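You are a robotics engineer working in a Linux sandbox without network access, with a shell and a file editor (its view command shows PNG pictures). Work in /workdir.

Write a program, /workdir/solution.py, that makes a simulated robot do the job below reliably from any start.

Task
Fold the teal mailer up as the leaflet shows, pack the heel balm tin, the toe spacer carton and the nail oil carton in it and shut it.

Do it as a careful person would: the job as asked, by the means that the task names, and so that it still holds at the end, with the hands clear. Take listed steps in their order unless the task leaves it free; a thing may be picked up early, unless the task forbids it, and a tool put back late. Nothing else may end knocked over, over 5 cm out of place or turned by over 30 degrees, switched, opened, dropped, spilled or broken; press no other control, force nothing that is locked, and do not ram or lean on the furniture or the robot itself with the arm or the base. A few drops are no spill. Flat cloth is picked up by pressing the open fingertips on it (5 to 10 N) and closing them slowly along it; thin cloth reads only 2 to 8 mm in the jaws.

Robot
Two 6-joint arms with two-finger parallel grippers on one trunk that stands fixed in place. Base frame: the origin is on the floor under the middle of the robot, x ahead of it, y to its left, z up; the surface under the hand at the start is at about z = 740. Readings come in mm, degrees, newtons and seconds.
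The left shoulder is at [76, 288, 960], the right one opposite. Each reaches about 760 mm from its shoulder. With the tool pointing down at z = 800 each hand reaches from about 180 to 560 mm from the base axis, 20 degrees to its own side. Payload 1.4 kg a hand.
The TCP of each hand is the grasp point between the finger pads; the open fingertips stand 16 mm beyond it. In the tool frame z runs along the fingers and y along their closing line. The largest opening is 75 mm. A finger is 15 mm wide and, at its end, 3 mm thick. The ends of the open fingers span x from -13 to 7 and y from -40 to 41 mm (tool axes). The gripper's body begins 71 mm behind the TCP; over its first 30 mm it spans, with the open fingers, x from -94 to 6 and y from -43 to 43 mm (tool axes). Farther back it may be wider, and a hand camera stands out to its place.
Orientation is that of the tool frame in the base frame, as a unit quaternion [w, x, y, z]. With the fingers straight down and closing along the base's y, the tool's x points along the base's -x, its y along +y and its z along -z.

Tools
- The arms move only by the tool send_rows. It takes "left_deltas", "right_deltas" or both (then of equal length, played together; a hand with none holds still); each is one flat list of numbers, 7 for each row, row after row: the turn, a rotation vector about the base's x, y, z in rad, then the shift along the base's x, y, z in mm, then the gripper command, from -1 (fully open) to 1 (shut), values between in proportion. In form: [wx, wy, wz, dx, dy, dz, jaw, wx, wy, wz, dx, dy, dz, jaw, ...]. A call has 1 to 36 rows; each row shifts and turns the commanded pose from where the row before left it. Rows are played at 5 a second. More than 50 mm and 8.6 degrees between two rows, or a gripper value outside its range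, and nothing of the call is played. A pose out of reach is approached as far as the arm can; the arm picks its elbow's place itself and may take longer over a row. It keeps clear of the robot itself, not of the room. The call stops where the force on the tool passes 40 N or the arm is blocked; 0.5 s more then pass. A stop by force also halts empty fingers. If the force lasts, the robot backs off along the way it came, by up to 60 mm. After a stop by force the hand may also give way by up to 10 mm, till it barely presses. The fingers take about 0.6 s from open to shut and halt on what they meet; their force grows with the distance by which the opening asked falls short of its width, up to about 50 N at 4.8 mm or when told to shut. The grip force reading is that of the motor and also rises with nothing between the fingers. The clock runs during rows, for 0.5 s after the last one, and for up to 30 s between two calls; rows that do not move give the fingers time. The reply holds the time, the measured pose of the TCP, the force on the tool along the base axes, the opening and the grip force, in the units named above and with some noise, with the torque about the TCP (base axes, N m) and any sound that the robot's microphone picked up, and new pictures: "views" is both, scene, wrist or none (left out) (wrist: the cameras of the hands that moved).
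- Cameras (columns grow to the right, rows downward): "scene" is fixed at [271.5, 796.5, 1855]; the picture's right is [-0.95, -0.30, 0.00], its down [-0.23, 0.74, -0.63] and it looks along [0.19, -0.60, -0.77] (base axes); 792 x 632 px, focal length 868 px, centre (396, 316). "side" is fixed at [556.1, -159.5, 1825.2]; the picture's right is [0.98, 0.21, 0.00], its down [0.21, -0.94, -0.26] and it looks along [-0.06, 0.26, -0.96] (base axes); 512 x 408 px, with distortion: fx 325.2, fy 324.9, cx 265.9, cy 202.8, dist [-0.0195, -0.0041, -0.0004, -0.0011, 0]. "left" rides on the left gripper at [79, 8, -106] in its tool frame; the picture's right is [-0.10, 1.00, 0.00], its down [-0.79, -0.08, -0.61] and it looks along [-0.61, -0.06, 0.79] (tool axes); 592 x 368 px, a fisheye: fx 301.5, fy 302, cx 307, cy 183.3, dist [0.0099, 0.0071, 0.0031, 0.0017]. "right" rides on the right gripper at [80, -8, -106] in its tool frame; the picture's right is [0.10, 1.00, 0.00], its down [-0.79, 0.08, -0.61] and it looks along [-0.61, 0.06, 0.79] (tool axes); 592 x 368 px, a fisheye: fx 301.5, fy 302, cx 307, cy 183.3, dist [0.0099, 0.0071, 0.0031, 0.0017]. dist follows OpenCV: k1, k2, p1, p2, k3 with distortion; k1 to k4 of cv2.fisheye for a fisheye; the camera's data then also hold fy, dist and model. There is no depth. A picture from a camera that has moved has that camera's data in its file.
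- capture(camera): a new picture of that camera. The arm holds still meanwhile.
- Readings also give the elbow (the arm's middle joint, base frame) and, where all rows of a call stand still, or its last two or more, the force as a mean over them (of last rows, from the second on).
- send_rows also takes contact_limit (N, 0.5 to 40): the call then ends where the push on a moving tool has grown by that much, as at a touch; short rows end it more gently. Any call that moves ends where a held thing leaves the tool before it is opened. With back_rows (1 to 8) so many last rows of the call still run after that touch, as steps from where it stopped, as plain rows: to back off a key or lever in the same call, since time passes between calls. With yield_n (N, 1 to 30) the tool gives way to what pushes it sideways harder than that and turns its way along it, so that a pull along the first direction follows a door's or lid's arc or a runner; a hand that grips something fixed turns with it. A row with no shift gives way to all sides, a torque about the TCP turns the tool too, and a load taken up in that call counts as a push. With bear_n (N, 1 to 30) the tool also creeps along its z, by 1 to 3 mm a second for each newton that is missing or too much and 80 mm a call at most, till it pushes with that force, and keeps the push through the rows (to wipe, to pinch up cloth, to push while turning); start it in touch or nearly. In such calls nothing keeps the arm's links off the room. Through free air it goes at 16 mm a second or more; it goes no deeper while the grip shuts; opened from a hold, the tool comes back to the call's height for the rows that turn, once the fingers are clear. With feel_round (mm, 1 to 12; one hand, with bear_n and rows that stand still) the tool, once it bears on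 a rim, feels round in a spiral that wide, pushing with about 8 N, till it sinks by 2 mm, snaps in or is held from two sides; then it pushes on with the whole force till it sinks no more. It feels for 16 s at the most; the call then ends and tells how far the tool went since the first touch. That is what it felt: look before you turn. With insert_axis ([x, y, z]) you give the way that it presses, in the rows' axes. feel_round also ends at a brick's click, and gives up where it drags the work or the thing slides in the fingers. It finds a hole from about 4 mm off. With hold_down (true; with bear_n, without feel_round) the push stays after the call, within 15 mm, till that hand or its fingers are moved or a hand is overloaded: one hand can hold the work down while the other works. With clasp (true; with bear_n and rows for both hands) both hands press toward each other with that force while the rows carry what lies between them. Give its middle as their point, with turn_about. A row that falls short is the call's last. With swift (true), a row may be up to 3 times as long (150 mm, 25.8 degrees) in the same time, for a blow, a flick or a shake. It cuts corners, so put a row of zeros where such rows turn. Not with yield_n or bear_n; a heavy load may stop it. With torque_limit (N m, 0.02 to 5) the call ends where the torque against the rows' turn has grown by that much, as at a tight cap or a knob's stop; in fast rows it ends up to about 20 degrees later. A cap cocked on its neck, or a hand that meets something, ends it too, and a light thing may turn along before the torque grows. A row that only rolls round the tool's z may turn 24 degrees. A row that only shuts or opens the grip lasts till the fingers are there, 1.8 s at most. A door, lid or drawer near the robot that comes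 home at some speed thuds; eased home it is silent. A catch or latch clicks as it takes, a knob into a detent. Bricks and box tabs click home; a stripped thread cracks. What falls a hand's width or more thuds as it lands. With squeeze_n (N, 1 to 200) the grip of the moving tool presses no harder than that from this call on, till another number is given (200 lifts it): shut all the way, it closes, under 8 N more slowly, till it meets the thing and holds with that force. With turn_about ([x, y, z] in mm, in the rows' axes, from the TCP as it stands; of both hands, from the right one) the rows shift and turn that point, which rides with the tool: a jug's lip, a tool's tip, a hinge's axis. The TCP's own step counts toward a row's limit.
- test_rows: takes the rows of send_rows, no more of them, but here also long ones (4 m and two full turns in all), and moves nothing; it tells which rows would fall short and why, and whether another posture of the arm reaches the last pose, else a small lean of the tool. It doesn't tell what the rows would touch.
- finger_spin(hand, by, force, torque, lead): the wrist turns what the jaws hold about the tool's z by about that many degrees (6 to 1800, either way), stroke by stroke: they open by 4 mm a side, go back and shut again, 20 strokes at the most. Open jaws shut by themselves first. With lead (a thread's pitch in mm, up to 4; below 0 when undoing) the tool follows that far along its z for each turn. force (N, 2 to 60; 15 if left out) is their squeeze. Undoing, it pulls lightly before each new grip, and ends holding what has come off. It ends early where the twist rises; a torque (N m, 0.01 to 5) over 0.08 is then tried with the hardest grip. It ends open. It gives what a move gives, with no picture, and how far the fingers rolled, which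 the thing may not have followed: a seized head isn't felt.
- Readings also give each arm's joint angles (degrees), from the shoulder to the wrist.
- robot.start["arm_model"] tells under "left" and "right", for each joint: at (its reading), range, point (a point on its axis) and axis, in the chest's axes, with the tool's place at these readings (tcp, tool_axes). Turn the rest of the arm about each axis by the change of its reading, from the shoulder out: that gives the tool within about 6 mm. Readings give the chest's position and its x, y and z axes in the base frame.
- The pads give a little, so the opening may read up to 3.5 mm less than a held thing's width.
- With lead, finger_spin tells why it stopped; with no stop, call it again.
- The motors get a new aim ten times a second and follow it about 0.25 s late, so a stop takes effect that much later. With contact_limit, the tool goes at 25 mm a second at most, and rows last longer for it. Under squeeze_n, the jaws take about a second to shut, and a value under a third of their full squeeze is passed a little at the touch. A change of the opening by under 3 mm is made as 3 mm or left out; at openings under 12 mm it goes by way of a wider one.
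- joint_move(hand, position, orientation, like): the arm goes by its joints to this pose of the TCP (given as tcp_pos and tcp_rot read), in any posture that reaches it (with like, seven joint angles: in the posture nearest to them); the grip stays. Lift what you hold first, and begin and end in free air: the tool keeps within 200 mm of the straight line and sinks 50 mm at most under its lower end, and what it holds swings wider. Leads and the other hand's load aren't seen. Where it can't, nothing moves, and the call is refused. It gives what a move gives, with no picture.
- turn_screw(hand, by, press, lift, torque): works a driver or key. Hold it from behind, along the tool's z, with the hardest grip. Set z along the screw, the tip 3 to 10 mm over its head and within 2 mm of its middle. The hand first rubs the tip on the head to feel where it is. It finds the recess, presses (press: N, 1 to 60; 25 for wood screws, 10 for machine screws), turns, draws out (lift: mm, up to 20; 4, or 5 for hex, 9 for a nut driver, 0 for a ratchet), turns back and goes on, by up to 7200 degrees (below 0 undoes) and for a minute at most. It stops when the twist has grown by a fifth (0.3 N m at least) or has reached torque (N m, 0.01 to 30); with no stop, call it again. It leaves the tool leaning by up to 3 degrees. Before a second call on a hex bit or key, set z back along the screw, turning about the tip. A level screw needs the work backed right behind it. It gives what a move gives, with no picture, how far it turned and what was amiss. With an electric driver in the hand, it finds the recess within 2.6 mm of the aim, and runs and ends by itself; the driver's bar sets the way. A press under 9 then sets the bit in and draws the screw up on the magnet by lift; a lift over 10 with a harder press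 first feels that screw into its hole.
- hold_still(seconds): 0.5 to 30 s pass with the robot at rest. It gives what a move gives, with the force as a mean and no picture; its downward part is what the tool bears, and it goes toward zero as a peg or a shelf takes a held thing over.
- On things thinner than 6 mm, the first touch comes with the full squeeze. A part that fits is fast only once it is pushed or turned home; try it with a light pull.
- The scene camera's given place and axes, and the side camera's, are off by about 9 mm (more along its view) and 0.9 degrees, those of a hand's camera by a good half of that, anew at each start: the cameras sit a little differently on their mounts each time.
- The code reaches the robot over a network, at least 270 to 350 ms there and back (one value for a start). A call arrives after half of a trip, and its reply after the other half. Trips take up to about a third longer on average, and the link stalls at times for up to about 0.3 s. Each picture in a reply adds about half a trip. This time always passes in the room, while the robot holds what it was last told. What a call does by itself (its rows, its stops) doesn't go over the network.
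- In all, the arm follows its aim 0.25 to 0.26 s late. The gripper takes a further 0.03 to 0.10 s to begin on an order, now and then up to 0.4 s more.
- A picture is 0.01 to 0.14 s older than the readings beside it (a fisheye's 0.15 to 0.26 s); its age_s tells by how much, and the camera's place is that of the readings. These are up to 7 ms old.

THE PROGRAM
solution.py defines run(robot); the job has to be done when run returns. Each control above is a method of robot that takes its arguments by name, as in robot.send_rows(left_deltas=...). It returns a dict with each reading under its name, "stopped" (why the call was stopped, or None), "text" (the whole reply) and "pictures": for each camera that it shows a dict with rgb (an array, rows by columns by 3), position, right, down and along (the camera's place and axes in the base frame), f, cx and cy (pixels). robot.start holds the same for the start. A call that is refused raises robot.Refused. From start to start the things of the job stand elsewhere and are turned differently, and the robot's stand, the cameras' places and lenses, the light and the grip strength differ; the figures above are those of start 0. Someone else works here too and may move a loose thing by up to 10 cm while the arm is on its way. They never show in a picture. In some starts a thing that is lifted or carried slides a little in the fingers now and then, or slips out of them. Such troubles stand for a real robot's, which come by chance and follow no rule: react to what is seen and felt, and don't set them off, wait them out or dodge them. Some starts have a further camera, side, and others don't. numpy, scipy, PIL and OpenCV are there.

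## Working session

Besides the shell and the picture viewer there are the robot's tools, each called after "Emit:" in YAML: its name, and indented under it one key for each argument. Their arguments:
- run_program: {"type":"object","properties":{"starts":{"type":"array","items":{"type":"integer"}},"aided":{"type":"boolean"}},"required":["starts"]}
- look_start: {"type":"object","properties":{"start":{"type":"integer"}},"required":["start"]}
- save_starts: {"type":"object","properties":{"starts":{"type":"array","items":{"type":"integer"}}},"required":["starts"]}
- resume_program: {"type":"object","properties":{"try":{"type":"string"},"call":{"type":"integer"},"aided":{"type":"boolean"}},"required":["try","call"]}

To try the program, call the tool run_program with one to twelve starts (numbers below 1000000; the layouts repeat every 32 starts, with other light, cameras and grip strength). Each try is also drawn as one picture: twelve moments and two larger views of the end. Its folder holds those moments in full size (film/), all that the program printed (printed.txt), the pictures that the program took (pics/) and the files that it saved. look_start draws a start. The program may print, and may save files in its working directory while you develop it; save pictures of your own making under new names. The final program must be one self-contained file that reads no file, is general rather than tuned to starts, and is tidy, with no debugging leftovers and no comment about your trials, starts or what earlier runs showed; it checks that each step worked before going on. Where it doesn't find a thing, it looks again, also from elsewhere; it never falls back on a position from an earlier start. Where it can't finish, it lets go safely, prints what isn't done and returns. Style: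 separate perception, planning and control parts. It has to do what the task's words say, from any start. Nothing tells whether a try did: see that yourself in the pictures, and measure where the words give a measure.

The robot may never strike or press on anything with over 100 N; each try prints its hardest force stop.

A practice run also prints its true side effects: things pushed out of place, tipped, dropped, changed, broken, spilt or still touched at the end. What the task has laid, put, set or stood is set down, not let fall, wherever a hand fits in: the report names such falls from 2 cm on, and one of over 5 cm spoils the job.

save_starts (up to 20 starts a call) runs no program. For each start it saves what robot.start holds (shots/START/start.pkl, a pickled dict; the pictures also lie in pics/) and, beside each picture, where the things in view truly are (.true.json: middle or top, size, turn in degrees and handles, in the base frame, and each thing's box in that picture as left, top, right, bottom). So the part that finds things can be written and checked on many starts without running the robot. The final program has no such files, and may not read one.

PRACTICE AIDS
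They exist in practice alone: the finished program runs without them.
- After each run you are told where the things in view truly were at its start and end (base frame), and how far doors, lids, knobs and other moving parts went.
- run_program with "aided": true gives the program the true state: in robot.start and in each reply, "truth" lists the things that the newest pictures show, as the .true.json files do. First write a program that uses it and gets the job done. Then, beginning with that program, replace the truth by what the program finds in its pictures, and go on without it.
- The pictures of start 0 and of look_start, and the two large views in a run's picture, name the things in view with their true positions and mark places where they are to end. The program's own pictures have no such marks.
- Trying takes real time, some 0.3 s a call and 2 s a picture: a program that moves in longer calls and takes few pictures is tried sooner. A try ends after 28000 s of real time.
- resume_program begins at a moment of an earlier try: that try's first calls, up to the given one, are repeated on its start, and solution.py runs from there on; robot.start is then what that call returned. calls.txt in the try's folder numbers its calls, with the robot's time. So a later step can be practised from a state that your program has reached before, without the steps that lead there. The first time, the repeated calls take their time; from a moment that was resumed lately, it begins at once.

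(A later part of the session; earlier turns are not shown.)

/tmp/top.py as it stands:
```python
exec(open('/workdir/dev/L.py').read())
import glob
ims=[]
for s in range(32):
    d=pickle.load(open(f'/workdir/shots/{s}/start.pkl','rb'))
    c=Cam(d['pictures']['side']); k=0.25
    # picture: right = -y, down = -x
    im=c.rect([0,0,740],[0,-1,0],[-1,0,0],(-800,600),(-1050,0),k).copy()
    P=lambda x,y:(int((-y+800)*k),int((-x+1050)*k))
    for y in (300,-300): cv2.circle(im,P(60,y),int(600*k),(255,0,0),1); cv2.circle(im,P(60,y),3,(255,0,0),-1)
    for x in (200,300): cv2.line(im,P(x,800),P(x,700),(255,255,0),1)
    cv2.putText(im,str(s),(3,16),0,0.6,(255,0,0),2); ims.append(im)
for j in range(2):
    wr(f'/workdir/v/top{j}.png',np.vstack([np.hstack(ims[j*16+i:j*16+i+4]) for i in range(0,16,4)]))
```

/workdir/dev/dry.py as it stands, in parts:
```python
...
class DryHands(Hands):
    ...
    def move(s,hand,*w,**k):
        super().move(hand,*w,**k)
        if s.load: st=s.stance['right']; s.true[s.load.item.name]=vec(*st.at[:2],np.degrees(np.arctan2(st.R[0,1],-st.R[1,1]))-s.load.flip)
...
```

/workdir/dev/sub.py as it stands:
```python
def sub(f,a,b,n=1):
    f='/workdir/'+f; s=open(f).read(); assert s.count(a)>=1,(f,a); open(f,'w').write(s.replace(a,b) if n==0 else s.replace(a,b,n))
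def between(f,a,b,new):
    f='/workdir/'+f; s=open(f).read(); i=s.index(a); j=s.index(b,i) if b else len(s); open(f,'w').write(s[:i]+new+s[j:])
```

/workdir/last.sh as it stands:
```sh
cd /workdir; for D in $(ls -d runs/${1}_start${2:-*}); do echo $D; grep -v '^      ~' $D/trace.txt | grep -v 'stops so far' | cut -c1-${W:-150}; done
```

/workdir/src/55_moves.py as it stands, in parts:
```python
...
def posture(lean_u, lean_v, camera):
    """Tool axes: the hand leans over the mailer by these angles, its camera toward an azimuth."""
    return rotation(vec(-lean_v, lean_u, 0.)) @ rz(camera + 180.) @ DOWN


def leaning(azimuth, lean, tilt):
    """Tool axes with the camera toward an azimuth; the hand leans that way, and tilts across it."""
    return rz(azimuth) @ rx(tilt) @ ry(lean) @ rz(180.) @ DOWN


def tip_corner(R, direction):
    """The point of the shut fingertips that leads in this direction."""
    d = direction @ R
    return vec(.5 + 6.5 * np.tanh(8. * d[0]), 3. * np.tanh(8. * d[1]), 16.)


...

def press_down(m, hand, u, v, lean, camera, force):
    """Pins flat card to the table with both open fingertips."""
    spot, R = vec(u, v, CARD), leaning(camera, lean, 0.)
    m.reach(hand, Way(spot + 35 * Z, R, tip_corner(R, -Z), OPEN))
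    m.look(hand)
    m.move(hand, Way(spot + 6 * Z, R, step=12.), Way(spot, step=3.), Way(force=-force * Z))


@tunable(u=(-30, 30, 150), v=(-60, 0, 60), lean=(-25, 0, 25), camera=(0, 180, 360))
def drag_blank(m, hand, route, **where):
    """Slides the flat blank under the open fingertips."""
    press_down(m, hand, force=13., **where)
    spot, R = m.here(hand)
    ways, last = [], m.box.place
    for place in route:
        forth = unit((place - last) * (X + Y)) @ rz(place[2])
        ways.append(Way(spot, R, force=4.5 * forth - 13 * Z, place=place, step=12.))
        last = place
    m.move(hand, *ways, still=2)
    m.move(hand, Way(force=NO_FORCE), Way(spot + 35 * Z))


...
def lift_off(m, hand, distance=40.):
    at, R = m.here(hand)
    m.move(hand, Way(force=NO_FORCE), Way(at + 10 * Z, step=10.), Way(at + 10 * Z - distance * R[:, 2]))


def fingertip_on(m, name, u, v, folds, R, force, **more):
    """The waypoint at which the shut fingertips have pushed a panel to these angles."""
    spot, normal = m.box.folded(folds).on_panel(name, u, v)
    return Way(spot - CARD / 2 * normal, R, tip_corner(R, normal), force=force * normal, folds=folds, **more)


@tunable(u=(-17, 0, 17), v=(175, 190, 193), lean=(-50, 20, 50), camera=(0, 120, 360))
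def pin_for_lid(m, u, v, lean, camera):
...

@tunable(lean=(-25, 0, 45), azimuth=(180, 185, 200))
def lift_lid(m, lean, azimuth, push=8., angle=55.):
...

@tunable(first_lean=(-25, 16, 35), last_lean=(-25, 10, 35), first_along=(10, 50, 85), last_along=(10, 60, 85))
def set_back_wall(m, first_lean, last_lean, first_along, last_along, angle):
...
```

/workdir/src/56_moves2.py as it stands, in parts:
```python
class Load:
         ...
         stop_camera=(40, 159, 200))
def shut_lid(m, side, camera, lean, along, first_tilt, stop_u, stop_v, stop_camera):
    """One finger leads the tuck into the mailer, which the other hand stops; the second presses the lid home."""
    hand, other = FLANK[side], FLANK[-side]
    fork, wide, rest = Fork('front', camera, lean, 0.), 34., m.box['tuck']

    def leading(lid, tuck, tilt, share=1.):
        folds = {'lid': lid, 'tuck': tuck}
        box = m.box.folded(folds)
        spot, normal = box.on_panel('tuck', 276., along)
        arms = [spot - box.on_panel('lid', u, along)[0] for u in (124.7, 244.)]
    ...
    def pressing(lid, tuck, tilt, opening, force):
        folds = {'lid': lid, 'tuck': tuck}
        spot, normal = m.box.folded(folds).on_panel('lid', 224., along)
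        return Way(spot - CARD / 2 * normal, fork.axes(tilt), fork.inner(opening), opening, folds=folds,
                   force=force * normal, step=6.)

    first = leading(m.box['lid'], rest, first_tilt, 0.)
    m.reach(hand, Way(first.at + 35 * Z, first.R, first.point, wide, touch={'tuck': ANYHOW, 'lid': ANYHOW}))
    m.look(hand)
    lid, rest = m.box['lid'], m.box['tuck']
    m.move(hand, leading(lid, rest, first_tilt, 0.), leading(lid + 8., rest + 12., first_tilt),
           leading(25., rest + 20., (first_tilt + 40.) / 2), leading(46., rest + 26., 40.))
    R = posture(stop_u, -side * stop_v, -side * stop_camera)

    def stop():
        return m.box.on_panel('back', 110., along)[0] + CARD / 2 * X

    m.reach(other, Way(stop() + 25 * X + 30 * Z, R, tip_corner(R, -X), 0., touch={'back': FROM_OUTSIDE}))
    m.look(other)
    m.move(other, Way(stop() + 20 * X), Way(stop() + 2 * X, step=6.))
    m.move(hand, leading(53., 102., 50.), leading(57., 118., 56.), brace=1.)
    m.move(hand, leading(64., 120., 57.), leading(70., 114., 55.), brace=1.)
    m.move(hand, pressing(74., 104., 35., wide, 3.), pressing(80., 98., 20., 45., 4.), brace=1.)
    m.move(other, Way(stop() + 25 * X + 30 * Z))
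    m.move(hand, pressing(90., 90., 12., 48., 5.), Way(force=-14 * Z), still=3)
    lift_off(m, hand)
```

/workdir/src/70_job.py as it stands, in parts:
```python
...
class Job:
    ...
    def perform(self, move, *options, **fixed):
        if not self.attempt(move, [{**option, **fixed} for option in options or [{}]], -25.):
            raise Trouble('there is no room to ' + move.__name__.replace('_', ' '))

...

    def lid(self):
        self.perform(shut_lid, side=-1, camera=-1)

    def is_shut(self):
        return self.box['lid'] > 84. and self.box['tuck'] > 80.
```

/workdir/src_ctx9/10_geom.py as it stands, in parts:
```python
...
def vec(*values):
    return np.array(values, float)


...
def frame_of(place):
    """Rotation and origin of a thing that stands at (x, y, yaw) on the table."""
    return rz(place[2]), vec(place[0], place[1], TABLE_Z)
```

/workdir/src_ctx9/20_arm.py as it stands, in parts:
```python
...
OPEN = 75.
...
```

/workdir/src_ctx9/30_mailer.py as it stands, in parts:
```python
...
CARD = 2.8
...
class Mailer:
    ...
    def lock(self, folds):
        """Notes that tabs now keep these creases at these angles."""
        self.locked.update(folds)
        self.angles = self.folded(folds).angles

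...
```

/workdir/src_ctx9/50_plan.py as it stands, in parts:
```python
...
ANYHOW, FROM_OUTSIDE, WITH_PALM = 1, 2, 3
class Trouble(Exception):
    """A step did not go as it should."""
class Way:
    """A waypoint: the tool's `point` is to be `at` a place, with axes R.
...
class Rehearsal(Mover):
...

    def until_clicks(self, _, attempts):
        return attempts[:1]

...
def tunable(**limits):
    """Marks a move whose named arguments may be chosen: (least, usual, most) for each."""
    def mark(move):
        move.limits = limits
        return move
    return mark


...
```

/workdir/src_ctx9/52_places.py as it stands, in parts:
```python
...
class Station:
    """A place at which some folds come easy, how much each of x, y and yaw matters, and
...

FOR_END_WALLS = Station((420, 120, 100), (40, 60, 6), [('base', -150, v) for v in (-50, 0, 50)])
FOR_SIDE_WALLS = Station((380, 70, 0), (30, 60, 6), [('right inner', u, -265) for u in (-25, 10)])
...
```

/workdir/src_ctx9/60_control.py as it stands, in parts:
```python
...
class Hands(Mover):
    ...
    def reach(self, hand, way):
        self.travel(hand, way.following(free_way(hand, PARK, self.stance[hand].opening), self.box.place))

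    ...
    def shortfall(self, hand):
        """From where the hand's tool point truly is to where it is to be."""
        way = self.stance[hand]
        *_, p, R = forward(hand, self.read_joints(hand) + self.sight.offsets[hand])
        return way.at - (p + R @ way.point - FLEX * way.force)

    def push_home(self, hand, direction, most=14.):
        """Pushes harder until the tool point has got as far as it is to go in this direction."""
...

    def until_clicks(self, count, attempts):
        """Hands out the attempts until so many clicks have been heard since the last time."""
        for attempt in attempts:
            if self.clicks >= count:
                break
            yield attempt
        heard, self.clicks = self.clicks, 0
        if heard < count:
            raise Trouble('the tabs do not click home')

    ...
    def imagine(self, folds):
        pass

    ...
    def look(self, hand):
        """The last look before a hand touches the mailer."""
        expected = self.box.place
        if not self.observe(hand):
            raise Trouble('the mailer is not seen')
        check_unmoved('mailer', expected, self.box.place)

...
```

```bash
cd /workdir && cat src/30_mailer.py; cat src/90_main.py; cat dev/sub.py
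```

```text
# ======================================================================
# Model of the mailer
# ======================================================================

CARD = 2.8
HALF_DEPTH, HALF_WIDTH, WALL = 61.5, 103., 63.2
FLANK = {1: 'left', -1: 'right'}


class Panel:
    """A flat part of the blank; it folds up about a crease on its parent."""

    def __init__(self, name, parent, crease, inward, corners):
        self.name, self.parent = name, parent
        self.crease = vec(*crease, 0.)
        self.inward = inward
        self.axis = np.cross(Z, heading(inward))
        self.corners = np.c_[np.array(corners, float), np.zeros(len(corners))]


def blank_panels():
    def mirrored(corners):
        return [(u, -v) for u, v in corners[::-1]]

    def rectangle(u0, u1, v0, v1):
        return [(u0, v0), (u1, v0), (u1, v1), (u0, v1)]

    rounded = [(283 + 18 * cos(a), 69.5 + 18 * sin(a)) for a in (0, 45, 90)]
    ear = [(64.5, 99.8), (122.7, 99.8), (120.5, 134), (106.5, 158), (68, 158), (64.5, 154)]
    wing = [(128, 91.8), (236, 91.8), (218, 146.5), (178, 146.5), (158, 134), (140, 119), (130, 104)]
    inner = [(-58.5, 173.1), (58.5, 173.1), (55.5, 234.7), (-55.5, 234.7)]
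    panels = [
        Panel('base', None, (0, 0), 0, rectangle(-61.5, 61.5, -103, 103)),
        Panel('front', 'base', (-61.5, 0), 0, rectangle(-124.7, -61.5, -99.8, 99.8)),
        Panel('back', 'base', (61.5, 0), 180, rectangle(61.5, 124.7, -99.8, 99.8)),
        Panel('lid', 'back', (124.7, 0), 180, rectangle(124.7, 244, -91.8, 91.8)),
        Panel('tuck', 'lid', (244, 0), 180, [(244, -87.5)] + mirrored(rounded) + rounded + [(244, 87.5)])]
    for s, flank in FLANK.items():
        for name, parent, v, corners in (
                ('front ear', 'front', 99.8, [(-u, v) for u, v in ear[::-1]]),
                ('back ear', 'back', 99.8, ear),
                ('outer', 'base', 103., rectangle(-62.5, 62.5, 103, 166.4)),
                ('top', flank + ' outer', 166.4, rectangle(-58.5, 58.5, 166.4, 173.1)),
                ('inner', flank + ' top', 173.1, inner),
                ('wing', 'lid', 91.8, wing)):
            panels.append(Panel(f'{flank} {name}', parent, (0, s * v), -90 * s,
                                corners if s > 0 else mirrored(corners)))
    return panels


PANELS = blank_panels()
INDEX = {panel.name: i for i, panel in enumerate(PANELS)}


def panel_borders():
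    """Outward normals and offsets of the borders of each panel, padded to eight."""
    normals, offsets = np.zeros((len(PANELS), 8, 3)), np.zeros((len(PANELS), 8))
    for i, panel in enumerate(PANELS):
        n = unit(np.cross(np.roll(panel.corners, -1, 0) - panel.corners, Z))
        normals[i, :len(n)], offsets[i, :len(n)] = n, (n * panel.corners).sum(1)
    return normals, offsets


BORDER_NORMALS, BORDER_OFFSETS = panel_borders()


def panel_frames(angles):
    """Rotation and shift of each panel in the mailer's frame, for (stacks of) crease angles."""
    R = np.zeros(angles.shape + (3, 3))
    p = np.zeros(angles.shape + (3,))
    R[..., 0, :, :], p[..., 0, :] = np.eye(3), CARD / 2 * Z
    for i, panel in enumerate(PANELS[1:], 1):
        axis = int(np.argmax(np.abs(panel.axis)))
        fold = axis_rotation(axis, angles[..., i] * panel.axis[axis])
        up = INDEX[panel.parent]
        R[..., i, :, :] = R[..., up, :, :] @ fold
        p[..., i, :] = p[..., up, :] + apply(R[..., up, :, :], panel.crease - fold @ panel.crease)
    return R, p


def offsets_from_panels(points, frames):
    """How far points (n, m, 3) lie beside each panel, and how far before its inner face."""
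    R, p = frames
    planes = np.concatenate([BORDER_NORMALS @ transposed(R), R[..., None, :, 2]], 2)
    offsets = apply(planes, p)
    offsets[..., :8] += BORDER_OFFSETS
    n = len(points)
    heights = planes.reshape(n, -1, 3).astype('f') @ transposed(points).astype('f')
    heights = heights.reshape(n, len(PANELS), 9, -1) - offsets[..., None].astype('f')
    return np.maximum(heights[:, :, :8].max(2), 0.), heights[:, :, 8]


class Mailer:
    """Where the mailer stands, (x, y, yaw), and how far each crease is folded."""

    def __init__(self, place, angles=None, locked=()):
        self.place = np.array(place, float)
        self.angles = np.zeros(len(PANELS)) if angles is None else np.array(angles, float)
        self.locked = dict(locked)

    def __getitem__(self, name):
        return self.angles[INDEX[name]]

    def __setitem__(self, name, angle):
        self.angles[INDEX[name]] = angle

    def moved(self, place):
        return Mailer(place, self.angles, self.locked)

    def folded(self, folds):
        other = self.moved(self.place)
        for name, angle in folds.items():
            other[name] = angle
        return other

    def lock(self, folds):
        """Notes that tabs now keep these creases at these angles."""
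        self.locked.update(folds)
        self.angles = self.folded(folds).angles

    def relative(self, place):
        """A place on the table in the mailer's frame."""
        return (place - self.place) @ rz(self.place[2])

    def holds(self, thing):
        return bool((np.abs(self.relative(thing.place)[:2]) < (HALF_DEPTH - 10., HALF_WIDTH - 15.)).all())

    def in_line(self, name):
        """A panel and those of its flaps that are not yet folded."""
        return [name] + [p.name for p in PANELS if p.parent == name and abs(self[p.name]) < 20.]

    def on_panel(self, name, u, v):
        """A point of the flat blank as it now stands, and the way that folds its panel on."""
        R, p = panel_frames(self.angles)
        i = INDEX[name]
        return R[i] @ vec(u, v, 0.) + p[i], R[i][:, 2]

    def outlines(self):
        """The corners of each panel in the robot's frame."""
        R, p = panel_frames(self.angles)
        turn, origin = frame_of(self.place)
        return [(panel.corners @ R[i].T + p[i]) @ turn.T + origin for i, panel in enumerate(PANELS)]




def run(robot):
    hands = Hands(robot, Sight())
    hands.first_look()
    undone = Job(hands).work()
    print('Not done: ' + ', '.join(undone) if undone else 'The mailer is packed and shut.')
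def sub(f,a,b,n=1):
    f='/workdir/'+f; s=open(f).read(); assert s.count(a)>=1,(f,a); open(f,'w').write(s.replace(a,b) if n==0 else s.replace(a,b,n))
def between(f,a,b,new):
    f='/workdir/'+f; s=open(f).read(); i=s.index(a); j=s.index(b,i) if b else len(s); open(f,'w').write(s[:i]+new+s[j:])
```

```bash
cd /workdir && cat > /tmp/e.py <<'E'
exec(open('/workdir/dev/sub.py').read())
between('src/55_moves.py','def press_down(','@tunable(u=(-30, 30, 150)','''def press_down(m, hand, u, v, R, opening, force):
    """Pins flat card to the table with the fingertips."""
    spot = vec(u, v, CARD)
    m.reach(hand, Way(spot + 35 * Z, R, tip_corner(R, -Z), opening))
    m.look(hand)
    m.move(hand, Way(spot + 6 * Z, R, step=12.), Way(spot, step=3.), Way(force=-force * Z))


''')
sub('src/55_moves.py','''def drag_blank(m, hand, route, **where):''','''def drag_blank(m, hand, route, u, v, lean, camera):''')
sub('src/55_moves.py','''    press_down(m, hand, force=13., **where)
''','''    press_down(m, hand, u, v, leaning(camera, lean, 0.), OPEN, 13.)
''')
between('src/55_moves.py','@tunable(u=(-17, 0, 17), v=(175','@tunable(lean=(-25, 0, 45), azimuth','''@tunable(u=(-35, -18, 10), v=(-225, -190, -176), lean_u=(-58, -50, -35), lean_v=(-5, 10, 32), camera=(85, 115, 150))
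def pin_for_lid(m, u, v, lean_u, lean_v, camera):
    """The right hand pins the flat right side wall, which the lid passes by."""
    press_down(m, 'right', u, v, posture(lean_u, lean_v, camera), 0., 22.)
    m.grips['right'] = lift_off, 90.
    for angle in (60., 90., 115., 135., 156.):
        m.imagine({'back': angle})


''')
sub('src/55_moves.py','first_lean=(-25, 16, 35), last_lean=(-25, 10, 35), first_along=(10, 50, 85), last_along=(10, 60, 85)','first_lean=(-25, 20, 35), last_lean=(-25, 10, 35), first_along=(10, 30, 85), last_along=(0, 22, 60)')
sub('src/52_places.py','Station((420, 120, 100), (40, 60, 6)','Station((395, 90, 82), (25, 45, 5)')
E
python3 /tmp/e.py && sh mk.sh "" && (time (python3 dev/dry.py 0 1 2 3 4 5 > /tmp/d1.txt & python3 dev/dry.py 6 7 8 9 10 11 > /tmp/d2.txt; wait)); cat /tmp/d1.txt /tmp/d2.txt
```

```text
0 ok [] 37s robot 573s calls 189 pics 134 [395  90  82] [380  70   0] [400  85   3]
1 ok [] 43s robot 551s calls 182 pics 132 [395 130  82] [360 210  -6] [380  90   0]
  2 pry_up Ltrunk=-24@3/15 REFUSED at [306 136  15]
2 ok [] 38s robot 596s calls 195 pics 142 [385 156  15] [395  90  82] [370 170  -3] [380  70   0] [400  85   3]
3 ok [] 49s robot 559s calls 182 pics 132 [395 150  82] [390 250   0] [380 110   0]
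4 ok [] 39s robot 575s calls 189 pics 134 [415  90  84] [370  90   0] [400  85   3]
5 ok [] 35s robot 574s calls 190 pics 137 [395  90  82] [370 170  -3] [380  70   0] [400  85   3]
pack the nail oil carton: the right arm finds no free way
6 ok [] 44s robot 567s calls 184 pics 135 [395 150  82] [360 170  -6] [380  90   0]
7 ok [] 37s robot 553s calls 181 pics 129 [395  90  82] [380  90   0]
  8 pry_up Ltrunk=-11@3/15 REFUSED at [355 279   1]
8 ok [] 54s robot 577s calls 187 pics 137 [385 260   1] [395 150  82] [360 230  -3] [380 110   0]
9 ok [] 32s robot 573s calls 189 pics 134 [395  90  82] [380  70   0] [400  85   3]
10 ok [] 37s robot 576s calls 189 pics 134 [395  90  82] [360  90  -3] [400  85   3]
11 ok [] 31s robot 551s calls 181 pics 129 [395  90  82] [380  90   0]
real	4m3.454s
user	7m38.137s
sys	0m10.524s
```

```bash
cd /workdir && sh last.sh 046 0 | sed -n '/shut the lid/,$p' | head -30; cat dev/top.py | head -40
```

```text
# shut the lid @387 t=829 real=773
 = shut_lid Rtrunk=10@15/28 lean=21 along=22 first_tilt=40 stop_u=13 stop_v=46 stop_camera=166 side=-1 camera=-1 
   [390] look r 0.91 [379 76 1] err [1 -8 -1]  
   [394] look l 0.84 [379 76 1] err [3 -7 -1] li=39(-1) tu=92(-2) 
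   [406] look lr 0.92 [373 76 2] err [4 -7 -1] li=81(-1) tu=97(-7) 
# shut the lid @406 t=874 real=876
 = shut_lid Rtrunk=-7@18/31 lean=21 along=21 first_tilt=38 stop_u=13 stop_v=48 stop_camera=159 side=-1 camera=-1 
   [409] look r 0.91 [373 76 2] err [3 -7 -1] tu=97(-8) 
   [413] look l 0.82 moved[22 -0 -2] [396 76 -0] err [3 -7 -1] li=85(-1) tu=94(+39) 
   [425] look lr 0.92 moved[-27 8 5] [368 81 4] err [3 -5 -1] li=91(-8) tu=89(+3) 
# shut the lid @425 t=923 real=968
 = shut_lid Rbox=-13@4/30 lean=30 along=16 first_tilt=40 stop_u=13 stop_v=48 stop_camera=161 side=-1 camera=-1 
   [428] look r 0.88 [368 81 4] err [3 -5 -1] li=91(-8) 
   [432] look l 0.91 moved[21 2 -1] [391 86 3] err [2 -7 -1]  
   [444] look lr 0.94 moved[-20 1 3] [370 85 6] err [2 -5 -1] li=91(-7) 
UNDONE []
wall 09:23:57 09:41:35 calls 444 time 970.9 real 1058
exec(open('/workdir/dev/off.py').read())
def topview(n,boxes=None,k=.2,label=''):
    im=np.full((int(760*k)+2,int(1300*k),3),255,np.uint8)
    pr=lambda P:np.round(np.c_[(680-np.array(P)[:,1])*k,(860-np.array(P)[:,0])*k]*8).astype(np.int32)
    cv2.fillPoly(im,[pr([(EDGE[n],-900),(EDGE[n],900),(0,900),(0,-900)])],(200,200,200),8,3)
    b=board(n); T,o=frame_of(b.place); cv2.fillPoly(im,[pr([o+T@vec(sx*120,sy*65,0) for sx,sy in((1,1),(1,-1),(-1,-1),(-1,1))])],(110,180,230),cv2.LINE_AA,3)
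    for nm,col in (('heel balm tin',(0,170,0)),('toe spacer carton',(0,90,255)),('nail oil carton',(160,0,120))): cv2.circle(im,tuple(pr([layout(n)[nm]['centre']])[0]),30,col,-1,8,3)
    for box,col in zip(boxes or [Mailer(start_place(n))],((140,140,0),(0,0,220),(220,0,0),(0,150,0))):
        for P in box.outlines(): cv2.polylines(im,[pr(P)],True,col,1,cv2.LINE_AA,3)
    for h in SIDE: cv2.circle(im,tuple(pr([shoulder(h)+50*X])[0]),30,(0,0,0),-1,8,3)
    cv2.putText(im,f'{n} {label}',(2,12),0,.45,(0,0,0),1); im[:,-1]=0; im[-1]=0; return im
def sheet(ims,cols,out='/workdir/v/a.png'):
    ims=list(ims)+[np.zeros_like(ims[0])]*(-len(ims)%cols); cv2.imwrite(out,np.vstack([np.hstack(ims[i:i+cols]) for i in range(0,len(ims),cols)]))
if __name__=='__main__' and sys.argv[0].endswith('top.py'):
    sheet([topview(n) for n in range(32)],6)
    for n in range(32):
        P=np.vstack(Mailer(start_place(n)).outlines()); b=board(n); T,o=frame_of(b.place); B=np.array([o+T@vec(sx*120,sy*65,0) for sx in(1,-1) for sy in(1,-1)])
        print(f'{n}:{EDGE[n]}/{P[:,0].min()-EDGE[n]:.0f}/{B[:,0].min()-EDGE[n]:.0f}/{P[:,0].max()-EDGE[n]:.0f}',end='  ')
```

```bash
cd /workdir && cat > /tmp/e.py <<'E'
exec(open('/workdir/dev/sub.py').read())
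sub('src/56_moves2.py','''    """One finger leads the tuck into the mailer, which the other hand stops; the second presses the lid home."""''','''    """One finger leads the tuck into the mailer, which the other hand stops; the second follows on the lid."""''')
sub('src/56_moves2.py','def shut_lid(','def lead_tuck_in(')
sub('src/56_moves2.py','''    m.move(hand, leading(lid, rest, first_tilt, 0.), leading(lid + 8., rest + 12., first_tilt),
           leading(25., rest + 20., (first_tilt + 40.) / 2), leading(46., rest + 26., 40.))
''','''    m.move(hand, leading(lid, rest, first_tilt, 0.), leading(lid + .2 * (46. - lid), rest + 12., first_tilt),
           leading(lid + .55 * (46. - lid), rest + 20., (first_tilt + 40.) / 2), leading(46., rest + 26., 40.))
''')
sub('src/56_moves2.py','''    m.move(hand, pressing(90., 90., 12., 48., 5.), Way(force=-14 * Z), still=3)
    lift_off(m, hand)
''','''    m.move(hand, pressing(85., 94., 20., 45., 5.), still=1)
    lift_off(m, hand)


@tunable(v=(-45, 0, 45), lean_u=(-40, -10, 30), lean_v=(-40, 0, 40), camera=(60, 180, 300))
def press_lid(m, hand, v, lean_u, lean_v, camera):
    """Presses the lid down until it is level with the walls."""
    def pushing(lid, force):
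        return fingertip_on(m, 'lid', 226., v, {'lid': lid, 'tuck': 180. - lid}, posture(lean_u, lean_v, camera),
                            force, step=6.)

    first = pushing(m.box['lid'], 0.)
    m.reach(hand, Way(first.at + 35 * Z, first.R, first.point, 0., touch={'lid': ANYHOW, 'tuck': ANYHOW}))
    m.look(hand)
    m.move(hand, pushing(m.box['lid'], 0.), pushing(90., 8.), still=2)
    m.push_home(hand, -Z, 24.)
    m.check_home(hand, -Z, 'the lid')
    lift_off(m, hand)
    m.box.lock({'lid': 90., 'tuck': 90.})
''')
sub('src/50_plan.py','''    def until_clicks(self, _, attempts):''','''    def check_home(self, *_):
        pass

    def until_clicks(self, _, attempts):''')
sub('src/60_control.py','''    def until_clicks(self, count, attempts):''','''    def check_home(self, hand, direction, name):
        missing = self.shortfall(hand) @ frame_of(self.box.place)[0] @ direction
        if missing > 5.:
            raise Trouble(f'{name} stops {missing:.0f} mm short')

    def until_clicks(self, count, attempts):''')
between('src/70_job.py','    def lid(self):',None,'''    def lid(self):
        if self.box['lid'] < 68.:
            self.perform(lead_tuck_in, side=-1, camera=-1)
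        else:
            self.perform(press_lid, dict(hand='right'), dict(hand='left'))
            self.count['press'] += 1

    def is_shut(self):
        return self.count['press'] > 0 and self.box['lid'] > 79. and self.box['tuck'] > 75.
''')
sub('src/56_moves2.py','''    m.box.lock({'lid': 90., 'tuck': 90.})
''','')
E
python3 /tmp/e.py && sh mk.sh "" && V=1 python3 dev/dry.py 0 | tail -8; grep -n "locked" src/4*.py
```

```text
  0 pack Rbox=11@17/22 at [400  85   3] dict(lean=39, tilt=-1, skew=2, u=-3, shift=-1, swing=4, more_lean=-6, more_tilt=-7, flip=0, facing=180, v=53) 0.4s
  0 pack Rblk=-3@17/22 at [400  85   3] dict(lean=33, tilt=1, skew=0, u=0, shift=0, swing=0, more_lean=-2, more_tilt=-2, flip=0, facing=180, v=3) 7.0s
  0 fold_wing Lik=12@7/30 at [400  85   3] dict(lean=50, along=52, first_u=3, first_v=33, first_camera=220, last_u=-53, last_v=-15, last_camera=249, side=1, camera=-1, angle=169) 0.1s
  0 fold_wing Rik=12@0/33 at [400  85   3] dict(lean=50, along=52, first_u=-1, first_v=46, first_camera=144, last_u=-53, last_v=27, last_camera=257, side=-1, camera=1, angle=169) 0.1s
  0 fold_tuck Lik=12@0/25 at [400  85   3] dict(lean=57, along=-17, lid=-22, side=-1, camera=-1, angle=115) 0.4s
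  0 lead_tuck_in Lbox=11@14/26 at [400  85   3] dict(lean=22, along=22, first_tilt=40, stop_u=13, stop_v=48, stop_camera=159, side=-1, camera=-1) 0.1s
  0 press_lid Lik=12@0/8 at [400  85   3] dict(v=0, lean_u=-10, lean_v=0, camera=180, hand='right') 0.0s
0 ok [] 38s robot 585s calls 193 pics 139 [395  90  82] [380  70   0] [400  85   3]
src/42_sight2.py:67:        for name, angle in box.locked.items():
src/42_sight2.py:84:                guess = Mailer(best.state[PLACE], np.where(changed, best.state[ANGLES], box.angles), box.locked)
```

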